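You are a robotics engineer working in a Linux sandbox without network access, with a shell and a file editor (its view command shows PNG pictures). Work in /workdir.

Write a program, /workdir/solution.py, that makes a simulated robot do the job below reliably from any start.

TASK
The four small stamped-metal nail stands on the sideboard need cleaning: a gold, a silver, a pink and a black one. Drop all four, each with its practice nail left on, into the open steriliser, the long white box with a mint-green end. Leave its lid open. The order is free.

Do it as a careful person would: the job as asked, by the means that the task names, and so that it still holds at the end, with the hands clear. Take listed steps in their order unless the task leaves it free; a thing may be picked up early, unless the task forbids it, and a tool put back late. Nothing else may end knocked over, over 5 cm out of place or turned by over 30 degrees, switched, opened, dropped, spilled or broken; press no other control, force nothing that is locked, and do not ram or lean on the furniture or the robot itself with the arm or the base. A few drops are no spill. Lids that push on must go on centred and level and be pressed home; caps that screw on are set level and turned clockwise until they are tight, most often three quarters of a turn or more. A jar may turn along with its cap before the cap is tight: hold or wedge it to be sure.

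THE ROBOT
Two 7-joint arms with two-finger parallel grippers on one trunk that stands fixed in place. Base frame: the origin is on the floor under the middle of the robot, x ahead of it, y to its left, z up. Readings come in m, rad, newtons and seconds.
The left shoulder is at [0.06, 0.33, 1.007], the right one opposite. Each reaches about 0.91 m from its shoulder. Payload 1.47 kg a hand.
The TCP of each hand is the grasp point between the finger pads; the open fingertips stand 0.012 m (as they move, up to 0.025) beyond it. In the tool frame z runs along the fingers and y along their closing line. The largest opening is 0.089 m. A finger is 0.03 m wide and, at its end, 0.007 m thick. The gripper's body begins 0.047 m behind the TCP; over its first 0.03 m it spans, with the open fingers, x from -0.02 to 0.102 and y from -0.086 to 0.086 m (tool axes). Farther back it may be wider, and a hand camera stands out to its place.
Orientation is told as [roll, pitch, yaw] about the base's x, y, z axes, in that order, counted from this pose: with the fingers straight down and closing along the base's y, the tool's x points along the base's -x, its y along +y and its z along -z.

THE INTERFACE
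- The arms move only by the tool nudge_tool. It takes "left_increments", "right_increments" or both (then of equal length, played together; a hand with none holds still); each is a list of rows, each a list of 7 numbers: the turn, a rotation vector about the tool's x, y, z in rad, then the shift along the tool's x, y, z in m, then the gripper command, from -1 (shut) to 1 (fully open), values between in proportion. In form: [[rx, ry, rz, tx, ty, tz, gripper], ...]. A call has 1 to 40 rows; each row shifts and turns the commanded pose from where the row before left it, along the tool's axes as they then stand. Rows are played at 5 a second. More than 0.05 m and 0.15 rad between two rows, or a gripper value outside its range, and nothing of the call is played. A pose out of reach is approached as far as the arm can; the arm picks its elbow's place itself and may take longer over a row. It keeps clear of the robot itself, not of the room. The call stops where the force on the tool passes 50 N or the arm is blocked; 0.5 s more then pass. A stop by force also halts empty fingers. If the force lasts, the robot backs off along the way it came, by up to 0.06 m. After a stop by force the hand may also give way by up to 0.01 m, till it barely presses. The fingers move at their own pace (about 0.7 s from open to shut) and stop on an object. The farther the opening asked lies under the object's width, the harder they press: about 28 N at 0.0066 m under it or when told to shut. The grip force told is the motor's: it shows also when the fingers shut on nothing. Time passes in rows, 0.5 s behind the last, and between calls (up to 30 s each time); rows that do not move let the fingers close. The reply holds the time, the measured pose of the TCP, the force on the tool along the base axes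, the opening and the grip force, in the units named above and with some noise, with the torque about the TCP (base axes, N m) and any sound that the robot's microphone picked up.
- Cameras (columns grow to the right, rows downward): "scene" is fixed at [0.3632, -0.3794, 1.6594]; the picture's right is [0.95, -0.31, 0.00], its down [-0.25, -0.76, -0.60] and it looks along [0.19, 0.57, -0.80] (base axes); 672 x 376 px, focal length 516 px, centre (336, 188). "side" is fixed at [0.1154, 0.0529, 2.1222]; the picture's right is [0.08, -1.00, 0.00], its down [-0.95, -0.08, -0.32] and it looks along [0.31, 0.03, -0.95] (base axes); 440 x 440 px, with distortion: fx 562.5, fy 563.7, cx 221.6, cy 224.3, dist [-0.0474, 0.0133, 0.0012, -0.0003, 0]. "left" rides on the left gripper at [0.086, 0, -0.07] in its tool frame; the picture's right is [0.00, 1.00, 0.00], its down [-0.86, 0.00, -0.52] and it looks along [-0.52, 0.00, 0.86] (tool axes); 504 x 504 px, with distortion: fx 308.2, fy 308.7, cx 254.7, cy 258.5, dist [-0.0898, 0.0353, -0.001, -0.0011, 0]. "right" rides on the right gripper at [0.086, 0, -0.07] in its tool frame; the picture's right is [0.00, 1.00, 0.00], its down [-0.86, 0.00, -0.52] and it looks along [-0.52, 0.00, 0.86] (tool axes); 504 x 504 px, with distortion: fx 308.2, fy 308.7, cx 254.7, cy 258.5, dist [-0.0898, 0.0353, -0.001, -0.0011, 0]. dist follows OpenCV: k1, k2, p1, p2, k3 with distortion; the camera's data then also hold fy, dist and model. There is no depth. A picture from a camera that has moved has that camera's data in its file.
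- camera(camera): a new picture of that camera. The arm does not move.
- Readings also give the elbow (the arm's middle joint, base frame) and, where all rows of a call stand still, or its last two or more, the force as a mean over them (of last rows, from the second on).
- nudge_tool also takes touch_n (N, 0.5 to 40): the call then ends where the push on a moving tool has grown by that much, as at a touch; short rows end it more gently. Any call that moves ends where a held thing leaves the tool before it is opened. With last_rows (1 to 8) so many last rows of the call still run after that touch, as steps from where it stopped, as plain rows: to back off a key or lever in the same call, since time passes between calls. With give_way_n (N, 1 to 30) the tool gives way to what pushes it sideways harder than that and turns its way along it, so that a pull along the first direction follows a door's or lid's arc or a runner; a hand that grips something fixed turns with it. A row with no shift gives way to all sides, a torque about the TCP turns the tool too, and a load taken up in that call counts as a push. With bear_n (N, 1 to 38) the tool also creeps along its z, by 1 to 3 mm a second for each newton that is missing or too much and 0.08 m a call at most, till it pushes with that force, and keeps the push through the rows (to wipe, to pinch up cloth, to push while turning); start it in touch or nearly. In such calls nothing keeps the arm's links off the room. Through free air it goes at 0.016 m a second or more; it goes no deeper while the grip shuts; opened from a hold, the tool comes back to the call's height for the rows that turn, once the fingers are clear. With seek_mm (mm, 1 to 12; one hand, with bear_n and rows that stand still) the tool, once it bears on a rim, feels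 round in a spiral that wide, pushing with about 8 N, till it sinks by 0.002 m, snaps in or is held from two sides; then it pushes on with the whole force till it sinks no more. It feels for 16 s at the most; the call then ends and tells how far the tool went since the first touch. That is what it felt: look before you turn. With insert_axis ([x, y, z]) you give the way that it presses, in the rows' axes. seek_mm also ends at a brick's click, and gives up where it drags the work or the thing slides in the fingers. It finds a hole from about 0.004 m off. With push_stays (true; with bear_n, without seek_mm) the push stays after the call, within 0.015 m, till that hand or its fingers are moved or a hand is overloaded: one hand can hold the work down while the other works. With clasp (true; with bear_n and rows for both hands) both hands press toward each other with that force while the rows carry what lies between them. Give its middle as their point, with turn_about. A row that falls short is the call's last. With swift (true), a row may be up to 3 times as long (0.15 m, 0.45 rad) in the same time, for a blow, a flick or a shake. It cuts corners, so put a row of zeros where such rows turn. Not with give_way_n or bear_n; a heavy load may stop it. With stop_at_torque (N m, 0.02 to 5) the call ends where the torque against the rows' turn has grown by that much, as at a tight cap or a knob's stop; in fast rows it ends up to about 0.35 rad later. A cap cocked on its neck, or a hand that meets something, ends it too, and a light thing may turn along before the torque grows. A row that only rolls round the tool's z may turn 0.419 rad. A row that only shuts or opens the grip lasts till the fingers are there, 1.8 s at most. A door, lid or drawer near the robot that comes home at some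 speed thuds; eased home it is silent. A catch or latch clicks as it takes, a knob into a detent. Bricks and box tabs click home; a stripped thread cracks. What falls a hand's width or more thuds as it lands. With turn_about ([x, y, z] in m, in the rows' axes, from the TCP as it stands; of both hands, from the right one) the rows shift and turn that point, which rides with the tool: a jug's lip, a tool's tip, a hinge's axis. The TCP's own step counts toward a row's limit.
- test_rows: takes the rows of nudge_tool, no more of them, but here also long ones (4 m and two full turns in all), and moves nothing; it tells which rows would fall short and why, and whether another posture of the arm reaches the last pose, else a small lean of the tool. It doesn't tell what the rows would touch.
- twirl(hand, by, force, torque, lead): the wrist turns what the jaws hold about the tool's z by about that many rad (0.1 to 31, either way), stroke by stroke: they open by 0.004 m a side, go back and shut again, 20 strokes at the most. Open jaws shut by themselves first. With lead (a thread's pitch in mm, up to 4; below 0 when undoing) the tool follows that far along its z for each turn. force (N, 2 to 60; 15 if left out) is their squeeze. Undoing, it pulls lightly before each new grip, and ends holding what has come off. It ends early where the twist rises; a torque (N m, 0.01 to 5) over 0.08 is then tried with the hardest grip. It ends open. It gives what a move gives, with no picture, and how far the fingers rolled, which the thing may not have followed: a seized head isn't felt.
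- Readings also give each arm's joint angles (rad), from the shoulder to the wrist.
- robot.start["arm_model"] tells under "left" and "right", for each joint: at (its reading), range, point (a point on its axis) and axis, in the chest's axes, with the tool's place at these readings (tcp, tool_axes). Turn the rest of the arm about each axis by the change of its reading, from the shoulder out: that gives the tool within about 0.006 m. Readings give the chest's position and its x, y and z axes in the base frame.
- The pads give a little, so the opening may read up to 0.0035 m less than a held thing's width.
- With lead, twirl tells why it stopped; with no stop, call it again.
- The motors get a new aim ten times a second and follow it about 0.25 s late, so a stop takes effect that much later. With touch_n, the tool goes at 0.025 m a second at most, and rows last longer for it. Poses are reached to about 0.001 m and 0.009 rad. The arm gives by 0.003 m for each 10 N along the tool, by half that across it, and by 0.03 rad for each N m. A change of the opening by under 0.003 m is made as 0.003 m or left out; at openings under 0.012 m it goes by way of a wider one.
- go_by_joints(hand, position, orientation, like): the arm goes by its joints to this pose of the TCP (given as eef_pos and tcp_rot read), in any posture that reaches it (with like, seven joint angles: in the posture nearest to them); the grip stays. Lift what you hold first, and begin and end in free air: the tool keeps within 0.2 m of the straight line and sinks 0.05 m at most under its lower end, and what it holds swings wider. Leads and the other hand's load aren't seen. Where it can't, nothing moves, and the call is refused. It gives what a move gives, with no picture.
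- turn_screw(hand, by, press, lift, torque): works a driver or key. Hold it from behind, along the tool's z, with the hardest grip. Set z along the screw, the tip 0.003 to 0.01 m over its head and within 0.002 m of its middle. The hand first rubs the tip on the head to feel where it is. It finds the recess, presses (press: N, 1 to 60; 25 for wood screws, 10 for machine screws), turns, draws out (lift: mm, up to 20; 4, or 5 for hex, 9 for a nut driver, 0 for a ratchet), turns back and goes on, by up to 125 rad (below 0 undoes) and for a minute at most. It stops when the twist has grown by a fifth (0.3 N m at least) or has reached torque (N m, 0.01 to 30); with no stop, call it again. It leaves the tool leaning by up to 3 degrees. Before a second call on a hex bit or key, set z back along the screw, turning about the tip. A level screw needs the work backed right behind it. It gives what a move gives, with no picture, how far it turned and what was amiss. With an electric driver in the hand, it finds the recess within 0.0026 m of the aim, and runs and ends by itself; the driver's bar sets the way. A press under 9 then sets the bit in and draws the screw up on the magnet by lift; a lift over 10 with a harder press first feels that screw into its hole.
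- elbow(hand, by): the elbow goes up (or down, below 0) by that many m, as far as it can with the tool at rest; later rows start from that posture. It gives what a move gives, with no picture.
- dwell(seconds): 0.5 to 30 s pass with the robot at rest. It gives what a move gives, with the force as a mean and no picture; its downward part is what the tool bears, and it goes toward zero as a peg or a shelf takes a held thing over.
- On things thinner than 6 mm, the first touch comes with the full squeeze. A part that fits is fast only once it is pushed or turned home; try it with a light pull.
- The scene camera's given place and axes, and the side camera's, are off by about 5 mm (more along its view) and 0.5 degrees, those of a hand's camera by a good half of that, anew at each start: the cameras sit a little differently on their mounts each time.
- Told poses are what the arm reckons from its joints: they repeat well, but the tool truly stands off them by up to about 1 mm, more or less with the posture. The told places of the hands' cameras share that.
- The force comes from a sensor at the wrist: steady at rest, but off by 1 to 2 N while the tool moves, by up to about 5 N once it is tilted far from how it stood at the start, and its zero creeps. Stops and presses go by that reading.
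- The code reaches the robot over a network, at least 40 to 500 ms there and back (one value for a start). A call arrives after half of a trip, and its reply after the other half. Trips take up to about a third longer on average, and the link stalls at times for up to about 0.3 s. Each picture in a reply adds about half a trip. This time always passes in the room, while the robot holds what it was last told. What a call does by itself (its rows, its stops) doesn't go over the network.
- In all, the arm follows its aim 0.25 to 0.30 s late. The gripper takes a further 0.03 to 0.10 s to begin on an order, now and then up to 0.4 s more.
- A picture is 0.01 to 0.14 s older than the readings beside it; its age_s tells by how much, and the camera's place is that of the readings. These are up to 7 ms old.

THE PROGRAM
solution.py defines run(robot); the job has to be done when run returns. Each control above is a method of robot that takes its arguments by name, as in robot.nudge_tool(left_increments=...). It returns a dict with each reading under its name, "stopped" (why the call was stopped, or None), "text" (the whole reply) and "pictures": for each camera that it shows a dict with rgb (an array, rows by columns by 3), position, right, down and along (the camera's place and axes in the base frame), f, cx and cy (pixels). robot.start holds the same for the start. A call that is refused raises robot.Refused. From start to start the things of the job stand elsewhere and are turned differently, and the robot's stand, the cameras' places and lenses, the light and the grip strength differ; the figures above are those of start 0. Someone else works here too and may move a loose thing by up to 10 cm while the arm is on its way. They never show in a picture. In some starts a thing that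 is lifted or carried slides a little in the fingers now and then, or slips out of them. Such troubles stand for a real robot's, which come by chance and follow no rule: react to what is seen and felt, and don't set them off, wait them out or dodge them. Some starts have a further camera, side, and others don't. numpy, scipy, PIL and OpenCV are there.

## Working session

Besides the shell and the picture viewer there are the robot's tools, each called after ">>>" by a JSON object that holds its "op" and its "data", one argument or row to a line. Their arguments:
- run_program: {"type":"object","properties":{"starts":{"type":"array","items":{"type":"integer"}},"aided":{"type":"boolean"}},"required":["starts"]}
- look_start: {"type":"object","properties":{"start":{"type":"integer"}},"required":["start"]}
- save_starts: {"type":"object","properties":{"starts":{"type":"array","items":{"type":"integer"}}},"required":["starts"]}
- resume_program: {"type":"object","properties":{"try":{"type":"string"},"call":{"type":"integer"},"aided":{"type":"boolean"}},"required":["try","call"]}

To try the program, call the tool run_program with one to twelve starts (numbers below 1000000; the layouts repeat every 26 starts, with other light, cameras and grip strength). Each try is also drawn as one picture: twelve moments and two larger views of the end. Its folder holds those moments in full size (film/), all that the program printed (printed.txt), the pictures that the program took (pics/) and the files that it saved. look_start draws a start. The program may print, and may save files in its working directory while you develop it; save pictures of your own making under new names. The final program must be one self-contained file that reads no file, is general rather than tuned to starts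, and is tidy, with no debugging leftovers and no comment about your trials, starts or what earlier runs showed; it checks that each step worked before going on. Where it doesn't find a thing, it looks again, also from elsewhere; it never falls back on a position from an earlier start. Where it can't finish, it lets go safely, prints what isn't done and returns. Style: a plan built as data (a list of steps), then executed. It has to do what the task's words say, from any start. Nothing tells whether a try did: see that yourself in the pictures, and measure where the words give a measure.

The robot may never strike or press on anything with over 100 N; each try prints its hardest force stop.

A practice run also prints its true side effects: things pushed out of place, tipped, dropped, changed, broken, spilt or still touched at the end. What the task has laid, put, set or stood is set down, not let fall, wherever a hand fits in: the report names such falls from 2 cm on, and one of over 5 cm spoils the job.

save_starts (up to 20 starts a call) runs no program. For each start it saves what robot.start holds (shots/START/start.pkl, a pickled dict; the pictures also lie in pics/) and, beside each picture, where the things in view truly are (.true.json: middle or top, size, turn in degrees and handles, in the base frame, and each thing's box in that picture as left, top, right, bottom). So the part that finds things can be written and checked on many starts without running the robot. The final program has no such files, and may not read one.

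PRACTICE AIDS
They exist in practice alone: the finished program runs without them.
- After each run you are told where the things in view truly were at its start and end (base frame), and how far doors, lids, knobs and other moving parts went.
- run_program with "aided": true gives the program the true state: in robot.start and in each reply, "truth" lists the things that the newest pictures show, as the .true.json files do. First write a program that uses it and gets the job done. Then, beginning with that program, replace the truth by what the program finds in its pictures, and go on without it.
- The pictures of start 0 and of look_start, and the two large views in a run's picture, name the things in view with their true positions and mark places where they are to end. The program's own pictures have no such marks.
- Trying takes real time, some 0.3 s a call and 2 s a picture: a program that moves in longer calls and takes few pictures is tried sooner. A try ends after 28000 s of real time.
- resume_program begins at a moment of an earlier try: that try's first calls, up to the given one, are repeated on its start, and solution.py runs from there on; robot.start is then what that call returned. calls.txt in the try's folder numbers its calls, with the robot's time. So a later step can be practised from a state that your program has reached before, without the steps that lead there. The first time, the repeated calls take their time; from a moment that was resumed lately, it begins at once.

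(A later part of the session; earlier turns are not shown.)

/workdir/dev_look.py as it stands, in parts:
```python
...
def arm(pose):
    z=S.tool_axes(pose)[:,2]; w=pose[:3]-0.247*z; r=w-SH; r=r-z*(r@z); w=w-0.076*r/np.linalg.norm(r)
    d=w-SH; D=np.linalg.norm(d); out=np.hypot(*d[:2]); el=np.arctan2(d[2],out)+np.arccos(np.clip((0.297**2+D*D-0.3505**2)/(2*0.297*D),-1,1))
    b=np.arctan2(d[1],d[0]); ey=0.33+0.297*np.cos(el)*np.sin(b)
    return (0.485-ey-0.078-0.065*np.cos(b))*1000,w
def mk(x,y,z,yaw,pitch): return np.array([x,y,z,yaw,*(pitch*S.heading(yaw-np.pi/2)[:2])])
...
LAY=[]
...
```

```bash
cd /workdir && cat src/c_motion.py src/d_job.py
```

```text
# ---------------------------------------------------------------- moving a hand

def tool_axes(pose):
    """A pose is x, y, z, the heading, and the lean as a rotation about the base's x and y."""
    lean = Rotation.from_rotvec([pose[4], pose[5], 0])
    return (lean * Rotation.from_rotvec(pose[3] * UP)).as_matrix() @ FINGERS_DOWN


def place_points(pose, points):
    return points @ tool_axes(pose).T + pose[:3]


def at_height(pose, z):
    return np.array([pose[0], pose[1], z, *pose[3:]])


class Hand:
    def __init__(self, robot, side):
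        self.robot, self.side = robot, side
        self.reading = robot.start
        self.opening = FULL_OPENING
        self.shoulder = np.add(robot.start["chest position"], robot.start["arm_model"][side]["point"][0])

    @property
    def gap(self):
        return self.reading[f"{self.side}_finger_gap"]

    @property
    def holding(self):
        return self.opening == 0 and self.gap > 0.005

    @property
    def pose(self):
        """The measured pose; its heading counts the whole turns of the last joint."""
        position = np.array(self.reading[f"{self.side}_eef_pos"])
        turn = Rotation.from_euler("xyz", self.reading[f"{self.side}_tcp_rot"])
        _, _, z, w = turn.as_quat()
        yaw = 2 * np.arctan2(z, w)
        lean = (turn * Rotation.from_rotvec(-yaw * UP)).as_rotvec()
        roughly = self.bearing(position) + np.pi + self.reading[f"{self.side}_joint angles"][6]
        return np.array([*position, roughly + wrap(yaw - roughly), *lean[:2]])

    def check_hold(self):
        if not self.holding:
            raise Setback("the stand slipped out of the fingers")

    def bearing(self, point):
        return np.arctan2(point[1] - self.shoulder[1], point[0] - self.shoulder[0])

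    def can_face(self, point, yaw):
        """Whether this heading keeps the last joint well away from its stops."""
        return WRIST_MARGIN <= yaw - self.bearing(point) <= 2 * np.pi - WRIST_MARGIN

    def pose_at(self, point, yaw):
        """A pose with the fingers down, leaning outward only as far as the reach demands."""
        bearing = self.bearing(point)
        yaw = np.clip(yaw, bearing + WRIST_MARGIN, bearing + 2 * np.pi - WRIST_MARGIN)
        out, up = np.linalg.norm(point[:2] - self.shoulder[:2]), max(point[2], TRAVEL_Z) - self.shoulder[2]
        leans = np.linspace(0, 0.6, 61)
        reach = np.hypot(out - WRIST_BACK * np.sin(leans) - WRIST_ASIDE * np.cos(leans),
                         up + WRIST_BACK * np.cos(leans) - WRIST_ASIDE * np.sin(leans))
        lean = leans[min(np.sum(reach > WRIST_REACH), len(leans) - 1)]
        return np.array([*point, yaw, *(lean * heading(bearing - np.pi / 2)[:2])])

    def play(self, rows, **options):
        """Play rows of turn and shift; True if they all ran."""
        grip = 2 * self.opening / FULL_OPENING - 1
        rows = [[*map(float, row), float(grip)] for row in rows]
        for first in range(0, len(rows), 40):
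            self.reading = self.robot.nudge_tool(**{f"{self.side}_increments": rows[first:first + 40]}, **options)
            if self.reading["stopped"]:
                return False
        return True

    def rows_to(self, goal, step, eased):
        start = self.pose
        change = goal - start
        size = max(np.linalg.norm(change[:3]) / step, (abs(change[3]) + np.linalg.norm(change[4:])) / 0.14)
        speeds = np.ones(max(1, int(np.ceil(size))))
        if eased:
            speeds = np.concatenate([[0.5], speeds, [0.5, 0.15]])
        poses = start + np.outer(np.concatenate([[0], np.cumsum(speeds)]) / speeds.sum(), change)
        axes = [tool_axes(pose) for pose in poses]
        return [[*Rotation.from_matrix(axes[i].T @ axes[i + 1]).as_rotvec(),
                 *(axes[i].T @ (poses[i + 1, :3] - poses[i, :3]))] for i in range(len(speeds))]

    def move(self, goal):
        """Go straight to a pose through free air and check the arrival."""
        for _ in range(3):
            loaded = self.holding
            finished = self.play(self.rows_to(goal, 0.025 if loaded else 0.04, eased=True))
            if loaded:
                self.check_hold()
            if not finished:
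                raise Setback(f"the {self.side} arm was stopped: {self.reading['stopped']}")
            error = np.abs(goal - self.pose)
            if error[:3].max() < 0.005 and error[3:].max() < 0.04:
                return
        raise Setback(f"the {self.side} hand does not reach {np.round(goal[:3], 3)}")

    def feel_down(self, goal):
        """Go down slowly till the pose or a touch; gives the height that was left."""
        for _ in range(3):
            before = self.pose[2]
            if self.play(self.rows_to(goal, 0.004, eased=False), touch_n=TOUCH) or before - self.pose[2] < 0.002:
                break
            if self.pose[2] - goal[2] < 0.003 or self.opening == 0 and not self.holding:
                break
        return self.pose[2] - goal[2]

    def set_opening(self, opening):
        self.opening = min(opening, FULL_OPENING)
        for _ in range(3):
            self.play([np.zeros(6)] * 4)
            pressing = self.reading[f"{self.side}_finger_force"] > 5
            if pressing if opening == 0 else abs(self.gap - self.opening) < 0.004:
                return
        raise Setback(f"the fingers stay at an opening of {self.gap:.3f} m")


# ---------------------------------------------------------------- choosing poses and ways

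def clearance(poses, points, obstacles):
    """For each pose, how far these tool points stay from the obstacles."""
    placed = np.array([place_points(pose, points) for pose in poses])
    return np.min([thing.distance(placed).min(axis=1) for thing in obstacles], axis=0)


def line_clearance(start, goal, points, obstacles):
    count = int(max(np.linalg.norm(goal[:3] - start[:3]) / 0.008, abs(goal[3] - start[3]) / 0.08)) + 2
    return clearance(np.linspace(start, goal, count), points, obstacles).min()


def plan_grasp(hand, stand, obstacles):
    """The pose and opening with which to take a stand, best with the pads along its nail."""
    if stand.upright:
        tips = stand.foot + 0.015 * UP
        options = [(skew, 0.040) for skew in span(np.pi / 2, np.pi / 12)]
        options += [(skew, 0.024) for skew in span(np.pi / 12, np.pi / 12)]
    else:
        tips = stand.foot + 0.004 * stand.axis - 0.010 * UP
        options = [(skew, opening) for skew in span(0.3, 0.15) for opening in (0.050, 0.042)]
    best = None
    for (skew, opening), half_turns in product(options, range(-3, 4)):
        yaw = stand.angle + skew + half_turns * np.pi
        if hand.can_face(tips, yaw):
            pose = hand.pose_at(tips + TIP * UP, yaw)
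            pose[:3] = tips - TIP * tool_axes(pose)[:, 2]
            room = line_clearance(at_height(pose, TRAVEL_Z), pose, gripper_skin(opening), obstacles)
            merit = min(room, 0.010) - 0.003 * abs(skew) - 0.0004 * abs(yaw - 1) + 0.05 * opening
            if room > 0.001 and (best is None or merit > best[0]):
                best = merit, pose, opening
    if best is None:
        raise Setback(f"the hand finds no room around the {stand.colour} stand")
    return best[1:]


def plan_release(hand, box, contents, load):
    """The pose at which the held stand is on the steriliser's floor, clear of walls and neighbours."""
    points = np.vstack([gripper_skin(hand.gap + RELEASE), load])
    obstacles = [box, *contents]
    spots = np.vstack([SLOTS, grid(CAVITY_MID + span(0.07, 0.01), -0.008 + span(0.02, 0.01))])
    options = [(spot, turn, drop) for spot in spots for turn in span(1.5, 0.5) for drop in (0.0, 0.015, 0.030)]

    def cost(option):
        spot, turn, drop = option
        away = np.linalg.norm(SLOTS - spot, axis=1)
        return 0.1 * away.min() + 0.0001 * away.argmin() + 0.001 * abs(turn) + 0.3 * drop

    best = None
    for option in sorted(options, key=cost):
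        if best is not None and best[0] >= ENOUGH_ROOM - cost(option):
            break
        spot, turn, drop = option
        target = box.to_world([*spot, FLOOR + drop])
        pose = hand.pose_at(target, box.facing + turn)
        held = place_points(pose, load)
        pose[:3] += target - [*(held.min(axis=0) + held.max(axis=0))[:2] / 2, held[:, 2].min()]
        room = clearance([pose], points, obstacles)[0]
        if room > 0.002 and (best is None or min(room, ENOUGH_ROOM) - cost(option) > best[0]):
            room = line_clearance(at_height(pose, TRAVEL_Z), pose, points, obstacles)
            if room > 0.002 and (best is None or min(room, ENOUGH_ROOM) - cost(option) > best[0]):
                best = min(room, ENOUGH_ROOM) - cost(option), pose
    if best is None:
        raise Setback("there is no room for the hand in the steriliser")
    return best[1]


def plan_way(hand, goal, box, points):
    """Poses that lead to the goal around the lid; the hand is high only in front of the shelf."""
    start = hand.pose
    head, tail = [start], [goal]
    if start[2] > TRAVEL_Z + 0.03 and goal[2] < TRAVEL_Z + 0.03:
        head.append(hand.pose_at(np.array([min(start[0], 0.38), start[1], TRAVEL_Z]), start[3]))
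    if goal[2] > TRAVEL_Z + 0.03 and start[2] < TRAVEL_Z + 0.03:
        tail.insert(0, hand.pose_at(np.array([min(goal[0], 0.38), goal[1], TRAVEL_Z]), goal[3]))
    if box is None:
        return head[1:] + tail
    a, b = head[-1], tail[0]
    detours = [[]]
    for x in (0.50, 0.44, 0.38, 0.32):
        near_a = hand.pose_at(np.array([min(x, a[0]), a[1], a[2]]), a[3])
        near_b = hand.pose_at(np.array([min(x, b[0]), b[1], b[2]]), b[3])
        detours += [[near_a], [near_b], [near_a, near_b]]
    wanted = min(0.03, clearance(head + tail, points, [box]).min() - 0.004)
    rooms = []
    for detour in detours:
        way = head + detour + tail
        rooms.append(min(line_clearance(p, q, points, [box]) for p, q in zip(way, way[1:])))
        if rooms[-1] >= wanted:
            return way[1:]
    if max(rooms) < 0.005:
        raise Setback("there is no clear way past the steriliser")
    return (head + detours[int(np.argmax(rooms))] + tail)[1:]


# ---------------------------------------------------------------- the steps of the job

class Job:
    def __init__(self, robot):
        self.robot = robot
        self.hand = Hand(robot, "left")
        self.camera_shift = np.zeros(3)
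        self.box = None
        self.stands = {}
        self.load = np.zeros((0, 3))
        self.source = None

    def is_in(self, colour):
        return colour in self.stands and self.box.contains(self.stands[colour].foot)

    def picture(self):
        return View(self.robot.camera(camera="left")["pictures"]["left"], self.camera_shift)

    def look(self):
        """Update the places of the steriliser and the stands; gives the steriliser and stands just seen."""
        view = self.picture()
        view.hide(self.hand.pose, self.hand.gap, self.load if self.hand.holding else None)
        box = find_steriliser(view, self.box)
        if box is not None:
            for colour in filter(self.is_in, COLOURS):
                self.stands[colour] = self.stands[colour].moved(self.box, box)
            self.box = box
        seen = {} if self.box is None else find_stands(view, self.box)
        self.stands.update(seen)
        return box, seen

    def rise(self):
        if self.hand.pose[2] < TRAVEL_Z - 0.01:
            self.hand.move(at_height(self.hand.pose, TRAVEL_Z))

    def travel(self, goal):
        self.rise()
        points = gripper_skin(max(self.hand.gap, self.hand.opening))
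        if self.hand.holding:
            points = np.vstack([points, self.load])
        for pose in plan_way(self.hand, goal, self.box, points):
            self.hand.move(pose)

    def recover(self):
        """After a setback: open fingers that hold nothing, and come up to the travelling height."""
        self.hand.play([np.zeros(6)] * 3)
        if self.hand.opening == 0 and not self.hand.holding:
            self.hand.set_opening(NARROW_OPENING)
        self.rise()

    def lookouts(self):
        poses = [self.hand.pose_at(np.array(lookout[:3]), lookout[3]) for lookout in LOOKOUTS]
        return [np.array([*pose[:4], *(lookout[4] * heading(pose[3] - np.pi / 2)[:2])])
                for pose, lookout in zip(poses, LOOKOUTS)]

    def facing_steriliser(self, along=0.0, before=0.0):
        """A pose that looks into the steriliser, so far along it from its middle and so far before it."""
        yaw = self.hand.pose_at(self.box.to_world([CAVITY_MID + along, -before, TRAVEL_Z]), self.box.facing)[3]
        aside = before * np.tan(np.clip(yaw - self.box.facing, -0.8, 0.8))
        return self.hand.pose_at(self.box.to_world([CAVITY_MID + along + aside, -before, TRAVEL_Z]), self.box.facing)

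    def tour(self, poses):
        """Go to each of these poses in turn and yield there; one that can't be reached is left out."""
        for pose in poses:
            try:
                self.travel(pose)
            except Setback as setback:
                print(f"Looking elsewhere: {setback}.")
                self.recover()
            else:
                yield pose

    def park_right_hand(self):
        right = Hand(self.robot, "right")
        start = right.pose
        yaw = start[3] + right.bearing(RIGHT_PARK) - right.bearing(start)
        right.move(np.array([*RIGHT_PARK, yaw, 0, 0]))

    def calibrate_camera(self):
        """Measure where the hand camera really sits, from the open fingertips in its picture."""
        for _ in self.tour(self.lookouts()):
            shift = camera_shift(self.picture(), self.hand.pose)
            if shift is not None:
                self.camera_shift = shift
                break
        else:
            print("The fingertips were not made out; the camera is used as it is told.")
        self.hand.set_opening(NARROW_OPENING)

    def locate_steriliser(self):
        nearby = [] if self.box is None else [self.facing_steriliser(along, STANDOFF) for along in (0.07, -0.07)]
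        for _ in self.tour(nearby + self.lookouts()):
            if self.look()[0] is not None:
                return
        raise Setback("the steriliser was not found")

    def search(self, colour):
        """Look for a stand from here, from the lookouts and from above the steriliser."""
        self.stands.pop(colour, None)
        self.rise()
        if colour in self.look()[1]:
            return
        first, *others = self.lookouts()
        for poses in (lambda: [first], lambda: [self.facing_steriliser(along) for along in (0, 0.06, -0.06)],
                      lambda: others):
            for _ in self.tour(poses()):
                if colour in self.look()[1]:
                    return
        raise Setback(f"the {colour} stand was not found")

    def aim_at(self, colour):
        """Plan the grasp of a stand; the fingers go to its opening with the next move."""
        others = [stand for name, stand in self.stands.items() if name != colour]
        pose, self.hand.opening = plan_grasp(self.hand, self.stands[colour], [self.box, *others])
        return pose

    def pick_up(self, colour):
        hand = self.hand
        self.travel(at_height(self.aim_at(colour), TRAVEL_Z))
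        for _ in range(6):
            if colour not in self.look()[1]:
                self.search(colour)
            if self.is_in(colour):
                return
            pose = self.aim_at(colour)
            error = np.abs(at_height(pose, HOVER_Z) - hand.pose)
            if error[:3].max() < 0.005 and error[3] < 0.2:
                break
            if error[:2].max() > 0.01 or error[3] > 0.2:
                self.travel(at_height(pose, TRAVEL_Z))
            else:
                hand.move(at_height(pose, HOVER_Z))
        else:
            raise Setback(f"the {colour} stand does not stay in one place")
        hand.move(at_height(pose, HOVER_Z - 0.012))
        if hand.feel_down(pose) > 0.005:
            raise Setback(f"the fingers met something above the {colour} stand")
        hand.set_opening(0)
        if not hand.holding:
            raise Setback(f"the fingers shut beside the {colour} stand")
        self.source = hand.pose
        self.load = (self.stands.pop(colour).skin() - hand.pose[:3]) @ tool_axes(hand.pose)
        self.rise()

    def set_down(self, colour):
        hand = self.hand
        self.travel(self.facing_steriliser(before=STANDOFF))
        for _ in range(6):
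            if self.look()[0] is None:
                self.locate_steriliser()
            hand.check_hold()
            contents = [self.stands[name] for name in filter(self.is_in, COLOURS)]
            pose = plan_release(hand, self.box, contents, self.load)
            error = np.abs(at_height(pose, TRAVEL_Z) - hand.pose)
            if error[:3].max() < 0.007 and error[3] < 0.1:
                break
            self.travel(at_height(pose, TRAVEL_Z))
        else:
            raise Setback("the steriliser does not stay in one place")
        hand.move(at_height(pose, TRAVEL_Z - 0.008))
        left = hand.feel_down(pose)
        hand.check_hold()
        if left > 0.022:
            raise Setback(f"the {colour} stand met something above the steriliser's floor")
        hand.set_opening(hand.gap + RELEASE)
        self.rise()

    def put_in(self, colour):
        """Bring one stand into the steriliser and see it there; start afresh after a setback."""
        for _ in range(7):
            try:
                if not self.hand.holding and colour not in self.stands:
                    self.search(colour)
                if not self.hand.holding and not self.is_in(colour):
                    self.pick_up(colour)
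                if self.hand.holding:
                    self.set_down(colour)
                    self.travel(self.facing_steriliser())
                    self.look()
                if self.is_in(colour):
                    return
            except Setback as setback:
                print(f"Trying again: {setback}.")
                self.recover()
        raise Setback(f"the {colour} stand could not be put in")

    def take_stock(self):
        """Look into the steriliser, and forget the stands that don't show there with their nails."""
        self.travel(self.facing_steriliser())
        self.stands = self.look()[1]

    def let_go(self):
        """Put a stand that is still in the hand back where it was taken, or else down here."""
        if self.hand.holding:
            next(self.tour([at_height(self.source, TRAVEL_Z)]), None)
        if self.hand.holding:
            self.hand.feel_down(at_height(self.hand.pose, self.source[2]))
            self.hand.set_opening(self.hand.gap + RELEASE)
        self.recover()

    def withdraw(self):
        self.travel(self.hand.pose_at(np.array(LEFT_PARK[:3]), LEFT_PARK[3]))


def attempt(job, step):
    try:
        getattr(job, step.action)(*step.arguments)
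    except (Setback, job.robot.Refused) as setback:
        print(f"The step {step.action} failed: {setback}.")
        return False
    return True


def run(robot):
    job = Job(robot)
    for step in PLAN:
        if not attempt(job, step):
            attempt(job, Step("let_go"))
            if step.vital:
                break
    missing = [colour for colour in COLOURS if not job.is_in(colour)]
    for colour in missing:
        print(f"Not done: the {colour} stand was not seen in the steriliser with its nail on.")
    if not missing:
        print("All four stands are in the steriliser, with their nails on.")
```

```bash
cd /workdir && cat src/b_see.py src/b_find.py
```

```text
# ---------------------------------------------------------------- seeing

def outline(corners, step, closed=False):
    """Points along a line through these corners, and the line's direction at each."""
    corners = np.array([*corners, corners[0]] if closed else corners, float)
    lengths = np.concatenate([[0], np.cumsum(np.linalg.norm(np.diff(corners, axis=0), axis=1))])
    marks = np.linspace(0, lengths[-1], max(round(lengths[-1] / step), 1) + 1)
    ends = np.column_stack([np.interp(marks, lengths, column) for column in corners.T])
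    return np.stack([(ends[1:] + ends[:-1]) / 2, np.diff(ends, axis=0)], axis=1)


def rounded(us, vs, z, radius):
    """The corners of a level rectangle whose own corners are rounded."""
    corners = []
    for quarter, (i, j) in enumerate([(1, 1), (0, 1), (0, 0), (1, 0)]):
        centre = np.array([us[i] + radius * (1 - 2 * i), vs[j] + radius * (1 - 2 * j), z])
        corners += [centre + radius * heading(np.pi / 2 * (quarter + part)) for part in np.linspace(0, 1, 7)]
    return corners


def circle(u, v, z, radius):
    return rounded((u - radius, u + radius), (v - radius, v + radius), z, radius)


def placed(places, points, shift=1):
    """Points of a model at each of several places (x, y, heading); directions go without the shift."""
    x, y, yaw = np.atleast_2d(places).T[..., None]
    c, s = np.cos(yaw), np.sin(yaw)
    u, v, z = points.T
    return np.stack([shift * x + c * u - s * v, shift * y + s * u + c * v, z + 0 * x], axis=-1)


class View:
    """A picture of the hand camera, with its colours against white and its edges."""

    def __init__(self, picture, shift):
        self.axes = np.array([picture["right"], picture["down"], picture["along"]], float)
        self.eye = np.array(picture["position"]) + shift @ self.axes
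        self.focal = np.array([picture["f"], picture.get("fy", picture["f"])])
        self.centre = np.array([picture["cx"], picture["cy"]])
        self.dist = np.array(picture.get("dist", np.zeros(5)), np.float32)
        self.rgb = cv2.GaussianBlur(np.asarray(picture["rgb"], np.float32), (0, 0), 0.8)
        self.free = np.ones(self.rgb.shape[:2], np.float32)

        brightness = self.rgb.sum(axis=2)
        white = np.median(self.rgb[brightness >= np.median(brightness)], axis=0)
        self.tone = np.log((self.rgb + 8) / (white + 8))
        red, green, blue = cv2.split(cv2.GaussianBlur(self.tone, (0, 0), 1.0))
        self.mint = (green - red > 0.07) & (green - blue > -0.01) & (green > -1.0)
        self.nail = np.exp(-(((red + blue) / 2 - green - 0.085) / 0.04) ** 2) * (green > -0.9)

        # Each edge is a complex number: its angle is twice the gradient's, and its size at most one.
        root = np.sqrt((self.rgb + 8) / (white + 8))
        slope = cv2.Scharr(root, cv2.CV_32F, 1, 0) + 1j * cv2.Scharr(root, cv2.CV_32F, 0, 1)
        steepness = np.linalg.norm(slope, axis=2) + 1e-6
        ridge = np.maximum(steepness - cv2.GaussianBlur(steepness, (0, 0), 2.5), 0) ** 2
        ridge /= cv2.dilate(ridge, np.ones((3, 3))) + (2 * np.percentile(steepness, 40)) ** 2
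        self.edges = ridge * (slope ** 2).sum(axis=2) / steepness ** 2
        self.blurred = {}

    def project(self, points):
        q = ((points - self.eye) @ self.axes.T).astype(np.float32)
        depth = np.maximum(q[..., 2], 1e-3)
        x, y = np.clip(q[..., 0] / depth, -2, 2), np.clip(q[..., 1] / depth, -2, 2)
        k1, k2, p1, p2, k3 = self.dist
        r = np.minimum(x * x + y * y, 2.0)
        gain = 1 + r * (k1 + r * (k2 + r * k3))
        bent = [x * gain + 2 * p1 * x * y + p2 * (r + 2 * x * x), y * gain + p1 * (r + 2 * y * y) + 2 * p2 * x * y]
        return np.stack(bent, axis=-1) * self.focal + self.centre

    def rays(self, pixels):
        flat = (np.asarray(pixels, float).reshape(-1, 1, 2) - self.centre) / self.focal
        flat = cv2.undistortPoints(flat, np.eye(3), self.dist).reshape(-1, 2)
        return np.column_stack([flat, np.ones(len(flat))]) @ self.axes

    def at_level(self, mask, z):
        """Where the pixels of a mask lie over the sideboard if they are at this height."""
        if not mask.any():
            return np.zeros((0, 2))
        rays = self.rays(np.argwhere(mask)[:, ::-1])
        spots = self.eye[:2] + rays[:, :2] * (z - self.eye[2]) / np.minimum(rays[:, 2:], -1e-3)
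        return spots[((spots > WORK_AREA[0]) & (spots < WORK_AREA[1])).all(axis=1)]

    def sample(self, image, points):
        """The image's values where these points appear; zero outside the picture."""
        pixels = self.project(points).astype(np.float32)
        values = [map_coordinates(layer, [pixels[..., 1], pixels[..., 0]], np.float32, order=1) for layer in np.atleast_3d(image.astype(np.float32, copy=False)).transpose(2, 0, 1)]
        return values[0] if image.ndim == 2 else np.stack(values, axis=-1)

    def hide(self, pose, gap, load):
        """Leave out the part of the picture that the gripper and its load cover."""
        shapes = [grid(*zip(low, high)) for low, high in gripper_blocks(gap)[:11]]
        for shape in shapes + ([] if load is None else [load]):
            pixels = self.project(place_points(pose, shape)).round().astype(np.int32)
            cv2.fillConvexPoly(self.free, cv2.convexHull(pixels), 0)
        self.free = cv2.erode(self.free, np.ones((7, 7)))
        self.mint &= self.free > 0
        self.nail *= self.free
        self.blurred = {}

    def in_sight(self, points, box):
        """Which points are in the picture and hidden neither by the gripper nor by the steriliser."""
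        sight = self.eye - points
        line = points + np.arange(0.008, 0.15, 0.004)[:, None, None] * sight / np.linalg.norm(sight, axis=1)[:, None]
        return (self.sample(self.free, points) > 0.5) & (box.distance(line).min(axis=0) > 0)

    def agreement(self, points, directions, blur):
        """From -1 to 1: how well an edge of the picture runs through each point in its direction."""
        if blur not in self.blurred:
            field = np.dstack([self.edges.real, self.edges.imag]) * self.free[..., None]
            self.blurred[blur] = cv2.GaussianBlur(field.astype(np.float32), (0, 0), blur)
        along = (self.project(points + 0.1 * directions) - self.project(points)) @ [1, 1j]
        found = self.sample(self.blurred[blur], points) @ [1, -1j]
        return -(found * along ** 2).real / (np.abs(along) ** 2 + 1e-12)

    def fit(self, model, places, blur):
        """For each place of a model of edges, the agreement at each of its points."""
        return self.agreement(placed(places, model[:, 0]), placed(places, model[:, 1], shift=0), blur)

    def support(self, model, place):
        """The best agreement within two pixels or so of each point of a model."""
        slack = 0.003 * np.linalg.norm([*place[:2], RIM] - self.eye)
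        return self.fit(model, place + slack * grid(span(2, 1), span(2, 1), [0]), 0.7).max(axis=0)

    def best(self, model, places, blur):
        return places[self.fit(model, places, blur).sum(axis=1).argmax()]

    def climb(self, model, place, blur, steps):
        """Move a model uphill in agreement, by these steps in x, y and heading."""
        moves = grid(*([0, -step, step] if step else [0] for step in steps))
        for _ in range(12):
            place, before = self.best(model, place + moves, blur), place
            if np.array_equal(place, before):
                break
        return place


def camera_shift(view, pose):
    """How far the camera sits from its told place, in its own axes; None if the tips are unclear."""
    tips = place_points(pose, OPEN_TIP * [[1, -1, 1], [1, 1, 1]])
    found = []
    for u, v in view.project(tips).astype(int):
        patch = cv2.resize(view.rgb[v - 30:v + 35, u - 40:u + 40].max(axis=2), None, fx=4, fy=4)
        dark = patch < np.percentile(patch, [8, 75]) @ [0.65, 0.35]
        labels = cv2.connectedComponents(dark.astype(np.uint8))[1]
        finger = dark & (labels == np.bincount(labels[-1], dark[-1]).argmax())
        top = np.argmax(finger.sum(axis=1) > 30)
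        run = np.flatnonzero(finger[min(top + 12, len(finger) - 1)])
        if top == 0 or not 66 < len(run) < 94:
            return None
        found.append([u - 40.5 + (run.mean() + 0.5) / 4, v - 30.5 + top / 4])
    rays = view.rays(found)
    across = tips[1] - tips[0]
    eye = tips.mean(axis=0) - rays.mean(axis=0) * (across @ across) / ((rays[1] - rays[0]) @ across)
    shift = view.axes @ (eye - view.eye)
    return shift if np.linalg.norm(shift) < 0.018 and abs(found[0][1] - found[1][1]) < 5 else None
# ---------------------------------------------------------------- finding the things

def on_lid(u, up):
    return u, HINGE_V + up * np.sin(LID_LEAN), RIM + up * np.cos(LID_LEAN)


# The steriliser's edges: its opening, the rim's two ends, the lamp, the lid, the display and the button.
STERILISER_EDGES = np.vstack([
    outline(rounded((-0.131, 0.074), (-0.051, 0.047), RIM, 0.008), 0.006, closed=True),
    outline([(-0.1375, -0.04, RIM - 0.003), (-0.1375, 0.04, RIM - 0.003)], 0.006),
    outline([(0.077, -0.04, RIM), (0.077, 0.04, RIM)], 0.006),
    outline([(-0.11, 0.0355, RIM - 0.013), (0.05, 0.0355, RIM - 0.013)], 0.012),
    outline([on_lid(-0.137, 0), on_lid(-0.137, 0.112), on_lid(0.079, 0.112), on_lid(0.079, 0)], 0.008),
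    outline(rounded((0.093, 0.128), (0.010, 0.028), PANEL, 0.0005), 0.003, closed=True),
    outline(circle(0.112, -0.021, PANEL + 0.001, 0.009), 0.003, closed=True)])
MINT_SPOTS = grid([0.090, 0.110, 0.130], [-0.042, -0.002, 0.041], [PANEL])
WHITE_SPOTS = np.vstack([grid([-0.12, -0.03, 0.06], [-0.053, 0.0, 0.05], [RIM]), [[0.112, -0.021, PANEL]]])


def peaks(places, scores, apart):
    """The best places that lie apart from each other, best first."""
    found = []
    while len(places) and len(found) < 24:
        found.append(places[np.argmax(scores)])
        far = np.linalg.norm((places - found[-1])[:, :2], axis=1) > apart
        places, scores = places[far], scores[far]
    return found


def steriliser_support(view, place, share=0.4):
    """How well the edges in sight agree, both lengthwise and across; at least this share counts as in sight."""
    support = view.support(STERILISER_EDGES, place)
    seen = view.sample(view.free, placed(place, STERILISER_EDGES[:, 0]))[0]
    lengthwise = np.abs(STERILISER_EDGES[:, 1]).argmax(axis=1) == 0
    return min(support[part].mean() / max(seen[part].mean(), share) for part in (lengthwise, ~lengthwise))


def settle_steriliser(view, seed):
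    near = grid(span(0.0075, 0.0015), span(0.0075, 0.0015), span(0.03, 0.01))
    place = view.best(STERILISER_EDGES[::2], seed + near, 1.5)
    return view.climb(STERILISER_EDGES, place, 1.0, (0.0005, 0.0005, 0.004))


def steriliser_seeds(view):
    """Rough places of the steriliser that put its green end on the green in the picture."""
    mint = view.at_level(view.mint, PANEL - 0.015)
    if len(mint) < 150:
        return []
    places = grid(span(0.048, 0.008), span(0.048, 0.008), np.radians(np.arange(-180, 180, 3)))
    places[:, :2] += np.median(mint, axis=0) - placed(places * [0, 0, 1], MINT_SPOTS).mean(axis=1)[:, :2]
    greenness = view.sample(2 * view.mint - view.free, placed(places, MINT_SPOTS)).mean(axis=1)
    greenness -= view.sample(view.mint, placed(places, WHITE_SPOTS)).mean(axis=1)
    likely = np.argsort(-greenness)[:5000]
    merit = view.fit(STERILISER_EDGES[::3], places[likely], 4.0).mean(axis=1) + 0.03 * greenness[likely]
    return [view.climb(STERILISER_EDGES, place, 4.0, (0.003, 0.003, 0.02))
            for place in peaks(places[likely], merit, 0.012)[:4]]


def find_steriliser(view, known):
    """The steriliser as the picture shows it; the known one if only a part shows and agrees; else None."""
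    places = [] if known is None else [settle_steriliser(view, known.place)]
    if not places or steriliser_support(view, places[0]) < 0.45:
        places += [settle_steriliser(view, seed) for seed in steriliser_seeds(view)]
    supports = [steriliser_support(view, place) for place in places]
    if places and max(supports) > 0.32:
        x, y, yaw = places[np.argmax(supports)]
        return Steriliser(x, y, wrap(yaw))
    return known if known and steriliser_support(view, places[0], share=0.1) > 0.32 else None


FOOT_EDGES = outline(circle(0, 0, 0.002, FOOT_RADIUS), 0.003, closed=True)
FOOT_SPOTS = outline(circle(0, 0, 0.006, 0.012), 0.002, closed=True)[:, 0]
NAIL_EDGES = outline([(along, side * half, NAIL_HEIGHT) for side in (1, -1) for along, half in NAIL_PROFILE[::side]], 0.002)
NAIL_SPOTS = grid([-0.011, -0.008, -0.005, 0.005, 0.008, 0.011], [-0.002, 0, 0.002], [NAIL_HEIGHT])
BESIDE_NAIL = grid(span(0.012, 0.004), [-0.010, 0.010], [NAIL_HEIGHT])


def colour_of(view, points):
    """The colour of the metal at these points, leaving out those that a nail covers."""
    tones = view.sample(view.tone, points)[view.sample(view.nail, points) < 0.7]
    if len(tones) < 4:
        return None
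    red, green, blue = np.median(tones, axis=0)
    if red < -0.95:
        return "black"
    if blue - green < -0.25:
        return "gold"
    return "pink" if red - green > 0.14 else "silver"


def nail_places(view, box, level, height):
    """Places over which the picture may show a nail at this height; far, slanting sights are left out."""
    nails = cv2.dilate((view.nail > 0.6).astype(np.uint8), np.ones((7, 7)))
    cells = np.unique(np.round(view.at_level(nails, level + height) / 0.002), axis=0) * 0.002
    places = np.column_stack([cells, np.zeros(len(cells))])
    steep = np.linalg.norm(cells - view.eye[:2], axis=1) < 1.8 * (view.eye[2] - level)
    return places[steep & (box.contains(places) == (level == FLOOR))]


def upright_stands(view, box, level, debug=None):
    """Stands that stand at this level: a round foot with a nail over its middle."""
    lift = level * UP
    foot_edges, nail_edges = (model + [lift, 0 * lift] for model in (FOOT_EDGES, NAIL_EDGES))
    places = nail_places(view, box, level, NAIL_HEIGHT)
    for place in peaks(places, view.fit(foot_edges, places, 1.5).mean(axis=1), 0.010):
        place = view.climb(foot_edges, place, 1.0, (0.0004, 0.0004, 0))
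        seen = view.in_sight(placed(place, foot_edges[:, 0])[0], box)
        roundness = view.support(foot_edges, place)[seen].sum() / max(seen.sum(), 0.75 * len(seen))
        turns = place + grid(span(0.0015, 0.0015), span(0.0015, 0.0015), np.radians(np.arange(0, 360, 5)))
        on_nail, beside = (view.sample(view.nail, placed(turns, spots + lift)).mean(axis=1)
                           for spots in (NAIL_SPOTS, BESIDE_NAIL))
        best = np.argmax(on_nail - beside + view.fit(nail_edges, turns, 1.0).mean(axis=1))
        contrast = on_nail[best] - beside[best]
        metal = placed(place, FOOT_SPOTS + lift)[0]
        colour = colour_of(view, metal[view.in_sight(metal, box)])
        if colour and seen.mean() > 0.5 and roundness > 0.2 and contrast > 0.55:
            yield Stand(colour, np.array([*place[:2], level]), UP, turns[best, 2], 2 * roundness + contrast)


def find_stands(view, box):
    """The clearest stand of each colour; no two of them share a place."""
    candidates = [stand for level in (TOP, FLOOR) for stand in upright_stands(view, box, level)]
    stands = {}
    for stand in sorted(candidates, key=lambda stand: -stand.score):
        if all(np.linalg.norm(stand.foot - other.foot) > 0.024 for other in stands.values()):
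            stands.setdefault(stand.colour, stand)
    return stands
```

```bash
cd /workdir && cat src/z_log.py src/y_p5.py dev_look.py dev_margin.py dev_wall.py; ls runs
```

```text
import pickle, time
TRUTH=[[]]
_run=run
def run(robot):
    global JOB
    cam=robot.camera; nudge=robot.nudge_tool; state={'n':0,'last':robot.start,'elb':0,'calls':0,'job':None}
    class Proxy:
        start=robot.start; Refused=robot.Refused
        def camera(s,camera):
            r=cam(camera=camera); TRUTH[0]=r.get('truth',[]); state['n']+=1; job=state['job']
            pickle.dump(dict(picture=r['pictures'][camera],truth=TRUTH[0],pose=job.hand.pose,gap=job.hand.gap,load=job.load if job.hand.holding else None,shift=job.camera_shift,
                 box=None if job.box is None else (job.box.x,job.box.y,job.box.yaw)),open(f"v{state['n']:02d}.pkl",'wb'))
            LOG.write(f"look {state['n']}\n"); LOG.flush()
            return r
        def nudge_tool(s,**k):
            r=nudge(**k); state['elb']=max(state['elb'],r['left_elbow'][1])
            LOG.write(f"{r['clock']} {r['left_eef_pos']} {r['left_tcp_rot']} F{r['left_ft_force']} gap {r['left_finger_gap']} {r['left_finger_force']} j7 {r['left_joint angles'][6]} elb {r['left_elbow']} {(r['stopped'] or '')[:90]} {[l for l in r['text'].splitlines() if 'sound' in l or 'heard' in l]}\n"); LOG.flush()
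            return r
    LOG=open('log.txt','w')
    init=Job.__init__
    def init2(self,r): init(self,r); state['job']=self
    Job.__init__=init2
    look=Job.look
    def look2(self):
        b,s=look(self); LOG.write(f"   box {None if b is None else np.round([b.x,b.y,np.degrees(b.yaw)],4)} "+' '.join(f"{k}{np.round(v.foot,4)}a{np.degrees(v.angle):.0f}s{v.score:.2f}{'' if v.upright else 'LYING'}" for k,v in s.items())+'\n'); return b,s
    Job.look=look2
    t=time.process_time(); _run(Proxy()); print('max elbow y',state['elb'],'cpu',round(time.process_time()-t,1))

def _run(robot):
    job=Job(robot); h=job.hand; rng=np.random.default_rng(int(robot.start['left_eef_pos'][0]*1e4))
    job.park_right_hand(); job.calibrate_camera(); job.locate_steriliser()
    x0=job.stands['gold'].foot[0]; y0=job.stands['gold'].foot[1]
    inbox=rng.choice(4)
    for k,c in enumerate(COLOURS):
        try:
            job.pick_up(c); src=job.source
            yaw=[0.5,1.57,1.0,2.0][k]
            if k==inbox:
                p=job.box.to_world([CAVITY_MID,-0.03,0.94]); yaw=job.box.facing; lean=0.9*heading(yaw-np.pi/2)[:2]
                job.travel(job.facing_steriliser(before=0.09)); yaw=h.pose[3]
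                h.move(np.array([*h.pose[:2],0.95,yaw,*lean])); h.move(np.array([*p[:2],0.925,yaw,*lean]))
            else:
                p=np.array([x0+0.0,src[1]-0.01,0.93]); job.travel(h.pose_at(p,yaw)); yaw=h.pose[3]
                h.move(np.array([p[0]-0.01,p[1],0.93,yaw,0,-1.0])); h.move(np.array([p[0]-0.01,p[1],0.875,yaw,0,-1.0]))
            h.set_opening(0.04); q=h.pose; h.move(np.array([q[0]-0.04,q[1],0.95,*q[3:]])); h.move(np.array([q[0]-0.06,q[1],0.94,q[3],0,0]))
        except Setback as e: print(c,e); job.recover()
    h.set_opening(0.03); T={}
    def note():
        job.look()
        for t in TRUTH[0]:
            if t['name'].endswith('stand'): T[t['name']]=t
    for _ in job.tour(job.lookouts()): note(); print('elbow',h.reading['left_elbow'])
    for _ in job.tour([job.facing_steriliser(a,b) for a,b in ((0,0),(0.06,0),(-0.06,0),(0,0.09))]): note()
    for n,t in list(T.items()):
        print(n,t['centre'],t['yaw'],t['tilt'],t['foot_top_z'])
        if t['centre'][2]>0.8 and not job.box.contains(np.array(t['centre'])):
            for yaw,z in ((0.4,TRAVEL_Z),(1.6,TRAVEL_Z),(1.6,HOVER_Z),(2.6,TRAVEL_Z)):
                try:
                    p=h.pose_at(np.array([*t['centre'][:2],z]),yaw)
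                    if clearance([p],gripper_skin(0.03),[job.box])[0]<0.01: continue
                    h.move(p) if z==HOVER_Z else job.travel(p); note()
                except Setback as e: print(e); job.recover()
    job.withdraw()
from dev_data import *
import itertools,json
SH=np.array([0.06,0.33,1.007])
def arm(pose):
    z=S.tool_axes(pose)[:,2]; w=pose[:3]-0.247*z; r=w-SH; r=r-z*(r@z); w=w-0.076*r/np.linalg.norm(r)
    d=w-SH; D=np.linalg.norm(d); out=np.hypot(*d[:2]); el=np.arctan2(d[2],out)+np.arccos(np.clip((0.297**2+D*D-0.3505**2)/(2*0.297*D),-1,1))
    b=np.arctan2(d[1],d[0]); ey=0.33+0.297*np.cos(el)*np.sin(b)
    return (0.485-ey-0.078-0.065*np.cos(b))*1000,w
def mk(x,y,z,yaw,pitch): return np.array([x,y,z,yaw,*(pitch*S.heading(yaw-np.pi/2)[:2])])
def view_at(pose):
    A=S.tool_axes(pose); pic=dict(right=A@[0,1,0],down=A@[-0.857,0,-0.515],along=A@[-0.515,0,0.857],position=pose[:3]+A@[0.086,0,-0.07],f=308,cx=252,cy=252,dist=[-0.09,0.035,0,0,0],rgb=np.full((504,504,3),128))
    global V
    try: V
    except NameError: V=S.View(pic,np.zeros(3)); V.free[:]=1; V.hide(pose,0.016,None); V.free[478:]=0; V.free[:6]=0; V.free[:,:6]=0; V.free[:,-6:]=0
    V.axes=np.array([pic['right'],pic['down'],pic['along']]); V.eye=pic['position']; return V
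LAY=[]
for s in range(20):
    T={}
    for f in glob.glob(f'shots/{s}/**/*.true.json',recursive=True):
        j=json.load(open(f)); j=j if isinstance(j,list) else j.get('things',j)
        for t in j: T[t['name']]=t
    g=[(c,T[c+' nail stand']['centre']) for c in S.COLOURS if c+' nail stand' in T]; b=T['tool steriliser']
    off={'gold':(0,0),'pink':(-.01,.1),'silver':(0,.19),'black':(0,.28)}; o=np.array(g[0][1][:2])-off[g[0][0]]
    LAY.append((np.array([[*(o+v),0.8] for v in off.values()]),S.Steriliser(*b['centre'][:2],np.radians(b['yaw']))))
def rate(l):
    p=mk(*l); v=view_at(p); ns=[];bs=[]
    for st,b in LAY:
        pts=st[:,None]+np.vstack([S.FOOT_EDGES[::4,0],S.NAIL_SPOTS[::4]]); ns.append(((v.sample(v.free,pts).min(1)>0.5)&(np.linalg.norm((st-v.eye)[:,:2],axis=1)<1.75*(v.eye[2]-0.8))).sum())
        bs.append(v.sample(v.free,b.to_world(S.STERILISER_EDGES[::3,0])).mean())
    return np.mean(ns),np.min(ns),np.mean(bs),np.min(bs)
if __name__=='__main__':
    for l in S.LOOKOUTS+[(0.39,0.2,0.93,1.57,0),(0.38,0.12,0.93,0,0),(0.38,0.0,0.93,0,0),(0.38,0.15,1.02,0.8,0),(0.42,0.05,1.0,0.8,0),(0.32,0.2,0.93,0,0),(0.44,0.2,0.93,0,0)]: print(l,'margin',round(arm(mk(*l))[0]),'wrist',arm(mk(*l))[1].round(2),np.round(rate(l),2))
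    R=[]
    for l in itertools.product([0.36,0.40,0.43],[-0.1,-0.05,0,0.05,0.1],[1.03,1.06,1.09,1.12],[0,0.3,0.6,0.9],[0,0.1,0.2,0.3]):
        m,w=arm(mk(*l)); top=mk(*l)[:3]-0.247*S.tool_axes(mk(*l))[:,2]
        if m>=20 and top[0]<0.42: R.append((l,round(m),np.round(rate(l),2)))
    for r in sorted(R,key=lambda r:-(r[2][0]/4+r[2][2]+r[2][3]))[:14]: print(r)
import sys,glob,numpy as np
from dev_wall import rows
for run in sorted(glob.glob(f'runs/{sys.argv[1]}')):
    R=list(rows(run)); m=[(x['wall']-x['e'][1]-0.078-0.065*x['n'][1]) for x in R]; o=np.argsort(m)[:int(sys.argv[2])]
    print(run[5:],'wall',round(R[0]['wall'],3),' | '.join(f"{m[i]*1000:.0f}mm t{R[i]['t']} {R[i]['p'].round(2)}" for i in o))
import re,glob,sys,numpy as np
from scipy.spatial.transform import Rotation as Rot
SH=np.array([0.06,0.33,1.007])
def rows(run):
    L=open(run+'/log.txt').read(); g=re.search(r'(gold|silver|black)\[ *([-\d.e]+) +([-\d.e]+)',L)
    y0=float(g[3])-{'gold':0,'silver':0.19,'black':0.28}[g[1]]; wall=0.535+np.round((y0+0.03)/0.05)*0.05
    for l in L.splitlines():
        if 'elb' not in l: continue
        a=[np.array(eval(x)) for x in re.findall(r'\[[-\d., e]+\]',l)[:4]]; p,r,_,e=a
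        z=Rot.from_euler('xyz',r).apply([0,0,-1]); w=p-0.247*z; n=np.cross(e-SH,w-e); n/=np.linalg.norm(n)
        f=(w-e)/np.linalg.norm(w-e); u=(e-SH)/np.linalg.norm(e-SH)
        yield dict(t=l.split()[0],p=p,r=r,e=e,n=n,f=f,u=u,wall=wall,blocked='blocked' in l,run=run)
if __name__=='__main__':
    for run in sorted(glob.glob('runs/009*')):
        for x in rows(run):
            if x['blocked']: print(run[-7:],x['t'],'gap to wall',round(x['wall']-x['e'][1],3),'n',x['n'].round(2),'f',x['f'].round(2),'u',x['u'].round(2))
002_start1
003_start1
004_start1
005_start1
006_start0
007_start11
007_start15
007_start18
007_start19
007_start2
007_start4
007_start5
008_start26
008_start27
008_start29
008_start32
009_start1
009_start3
009_start6
```

View /workdir/start0/pics/000_scene.png

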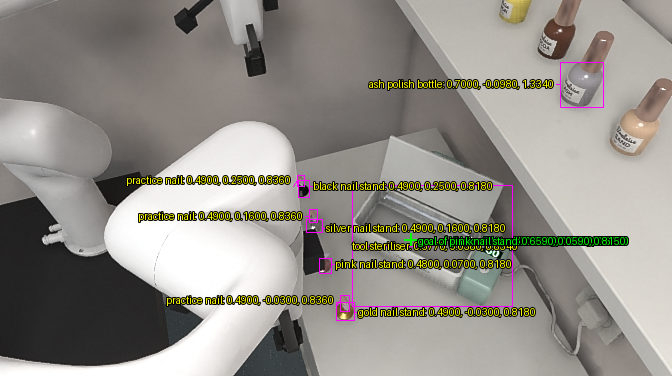

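```bash
cd /workdir && export OMP_NUM_THREADS=1 && cat dev_data.py && cat > /tmp/m.py <<'E'
import sys; sys.path.insert(0,'/workdir')
from dev_look import *
for i,(st,b) in enumerate(LAY): print(i,'gold',st[0,:2].round(3),'box',round(b.x,3),round(b.y,3),round(np.degrees(b.yaw)),'facing',round(b.facing,2))
for z in (0.84,0.93,1.1):
  print('z',z,' y:',np.arange(-0.04,0.42,0.04).round(2))
  for x in (0.30,0.33,0.36,0.38,0.40,0.42,0.45,0.5):
    print(x,[round(arm(mk(x,y,z,0,0))[0]) for y in np.arange(-0.04,0.42,0.04)])
E
python /tmp/m.py; python dev_margin.py '00[78]*' 3
```

```text
import pickle,glob,os,numpy as np,cv2,sys,types
def load_sol(parts=('a_head','b_see','b_find','c_motion')):
    m=types.ModuleType('sol'); sys.modules['sol']=m
    exec(compile(''.join(open(f'/workdir/src/{p}.py').read() for p in parts if os.path.exists(f'/workdir/src/{p}.py')),'sol','exec'),m.__dict__); return m
S=load_sol()
FIX={'007_start5':np.array([-0.0006,-0.0017,0.0011]),'007_start2':np.array([-0.0017,-0.0028,-0.0026])}
def views(pat):
    for run in sorted(glob.glob(f'/workdir/runs/{pat}')):
        fs=sorted(glob.glob(run+'/v[0-9]*.pkl'),key=lambda f:int(os.path.basename(f)[1:-4]))
        if not fs: continue
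        d=pickle.load(open(fs[0],'rb')); shift=S.camera_shift(S.View(d['picture'],np.zeros(3)),d['pose'])
        if shift is None: shift=FIX.get(os.path.basename(run),pickle.load(open(fs[-1],'rb'))['shift'])
        for f in fs:
            d=pickle.load(open(f,'rb')); d['shift']=shift; d['name']=os.path.basename(run)+'/'+os.path.basename(f)[:-4]; yield d
def tbox(d):
    for t in d['truth']:
        if t['name']=='tool steriliser': return S.Steriliser(*t['centre'][:2],np.radians(t['yaw']))
def mkview(d):
    v=S.View(d['picture'],d['shift']); v.hide(d['pose'],d['gap'],d['load']); return v
0 gold [ 0.49 -0.03] box 0.677 0.038 -50 facing 0.7
1 gold [ 0.39 -0.03] box 0.639 0.143 -85 facing 0.09
2 gold [ 0.49 -0.03] box 0.697 0.154 -96 facing -0.1
3 gold [ 0.44 -0.08] box 0.652 0.032 -71 facing 0.33
4 gold [0.44 0.02] box 0.623 0.205 -100 facing -0.17
5 gold [ 0.49 -0.03] box 0.717 0.089 -81 facing 0.16
6 gold [ 0.39 -0.08] box 0.566 0.04 -114 facing -0.42
7 gold [ 0.39 -0.08] box 0.616 0.079 -99 facing -0.16
8 gold [0.49 0.02] box 0.698 0.192 -76 facing 0.24
9 gold [ 0.44 -0.03] box 0.597 0.077 -103 facing -0.23
10 gold [0.44 0.02] box 0.672 0.169 -91 facing -0.02
11 gold [ 0.39 -0.03] box 0.614 0.135 -81 facing 0.16
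12 gold [ 0.44 -0.08] box 0.63 0.096 -110 facing -0.35
13 gold [ 0.44 -0.03] box 0.664 0.139 -46 facing 0.77
14 gold [ 0.49 -0.08] box 0.696 0.084 -65 facing 0.44
15 gold [ 0.39 -0.03] box 0.534 0.127 -78 facing 0.21
16 gold [ 0.44 -0.03] box 0.653 0.129 -41 facing 0.86
17 gold [ 0.44 -0.08] box 0.634 0.056 -81 facing 0.16
18 gold [ 0.44 -0.03] box 0.649 0.002 7 facing 1.69
19 gold [0.44 0.02] box 0.61 0.154 -129 facing -0.68
z 0.84  y: [-0.04  0.    0.04  0.08  0.12  0.16  0.2   0.24  0.28  0.32  0.36  0.4 ]
0.3 [110, 82, 54, 29, 6, -12, -22, -23, -12, 7, 29, 48]
0.33 [116, 89, 64, 40, 20, 4, -6, -8, -3, 9, 22, 34]
0.36 [121, 96, 73, 51, 32, 17, 7, 3, 5, 10, 18, 24]
0.38 [125, 101, 78, 57, 39, 25, 15, 9, 8, 11, 15, 19]
0.4 [129, 105, 83, 63, 46, 31, 21, 14, 12, 12, 13, 14]
0.42 [132, 110, 88, 69, 51, 37, 26, 19, 14, 12, 11, 10]
0.45 [138, 116, 95, 76, 59, 45, 33, 24, 18, 13, 9, 5]
0.5 [145, 124, 104, 86, 69, 55, 42, 31, 22, 14, 7, -1]
z 0.93  y: [-0.04  0.    0.04  0.08  0.12  0.16  0.2   0.24  0.28  0.32  0.36  0.4 ]
0.3 [73, 43, 15, -10, -30, -44, -48, -40, -22, 5, 35, 62]
0.33 [82, 54, 28, 5, -13, -25, -30, -25, -12, 7, 28, 48]
0.36 [91, 64, 40, 19, 2, -9, -14, -13, -4, 8, 23, 37]
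0.38 [97, 71, 48, 28, 12, 0, -6, -6, 0, 9, 20, 30]
0.4 [102, 78, 55, 36, 20, 9, 2, 1, 4, 10, 18, 25]
0.42 [108, 84, 62, 43, 28, 16, 9, 6, 7, 11, 16, 20]
0.45 [116, 93, 72, 54, 38, 26, 18, 13, 11, 12, 13, 14]
0.5 [129, 107, 87, 69, 53, 40, 30, 22, 17, 13, 10, 6]
z 1.1  y: [-0.04  0.    0.04  0.08  0.12  0.16  0.2   0.24  0.28  0.32  0.36  0.4 ]
0.3 [56, 26, -1, -23, -39, -48, -49, -40, -21, 5, 34, 61]
0.33 [67, 38, 13, -8, -24, -32, -34, -27, -13, 7, 28, 49]
0.36 [77, 50, 26, 6, -9, -18, -20, -16, -6, 8, 24, 39]
0.38 [85, 58, 34, 15, 0, -9, -12, -10, -2, 9, 22, 34]
0.4 [92, 66, 43, 24, 9, -1, -5, -4, 1, 10, 19, 29]
0.42 [100, 73, 51, 32, 17, 7, 2, 1, 4, 10, 17, 24]
0.45 [111, 85, 62, 44, 29, 18, 11, 8, 9, 11, 15, 18]
0.5 [130, 104, 81, 62, 46, 34, 25, 18, 15, 12, 11, 9]
007_start11 wall 0.535 -3mm t3.0 [0.32 0.22 1.16] | 29mm t7.4 [0.4  0.12 1.08] | 29mm t8.9 [0.4  0.12 1.08]
007_start15 wall 0.535 5mm t3.1 [0.31 0.25 1.15] | 40mm t150.8 [0.4  0.12 1.08] | 42mm t9.8 [0.4  0.12 1.08]
007_start18 wall 0.535 52mm t135.0 [0.38 0.25 0.93] | 52mm t149.4 [0.38 0.25 0.93] | 54mm t18.1 [0.4  0.12 1.08]
007_start19 wall 0.585 58mm t154.2 [0.4  0.12 1.08] | 68mm t14.5 [0.4  0.12 1.08] | 68mm t16.8 [0.4  0.12 1.08]
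007_start2 wall 0.535 1mm t2.9 [0.37 0.28 1.12] | 32mm t8.8 [0.4  0.12 1.08] | 32mm t5.1 [0.4  0.12 1.08]
007_start4 wall 0.585 67mm t154.1 [0.4  0.12 1.08] | 69mm t14.8 [0.4  0.12 1.08] | 69mm t17.1 [0.4  0.12 1.08]
007_start5 wall 0.535 9mm t2.8 [0.32 0.22 1.18] | 34mm t5.2 [0.4  0.12 1.08] | 34mm t8.2 [0.4  0.12 1.08]
008_start26 wall 0.535 10mm t2.9 [0.33 0.2  1.18] | 28mm t7.8 [0.4  0.12 1.08] | 28mm t9.4 [0.4  0.12 1.08]
008_start27 wall 0.535 3mm t3.0 [0.38 0.27 1.1 ] | 27mm t8.7 [0.4  0.12 1.08] | 28mm t7.3 [0.4  0.12 1.08]
008_start29 wall 0.485 -6mm t17.5 [0.4  0.12 1.08] | -5mm t14.8 [0.4  0.12 1.08] | -5mm t19.2 [0.4  0.12 1.08]
008_start32 wall 0.485 -1mm t3.1 [0.32 0.22 1.15] | 17mm t10.7 [0.4  0.12 1.08] | 18mm t5.5 [0.4  0.12 1.08]
```

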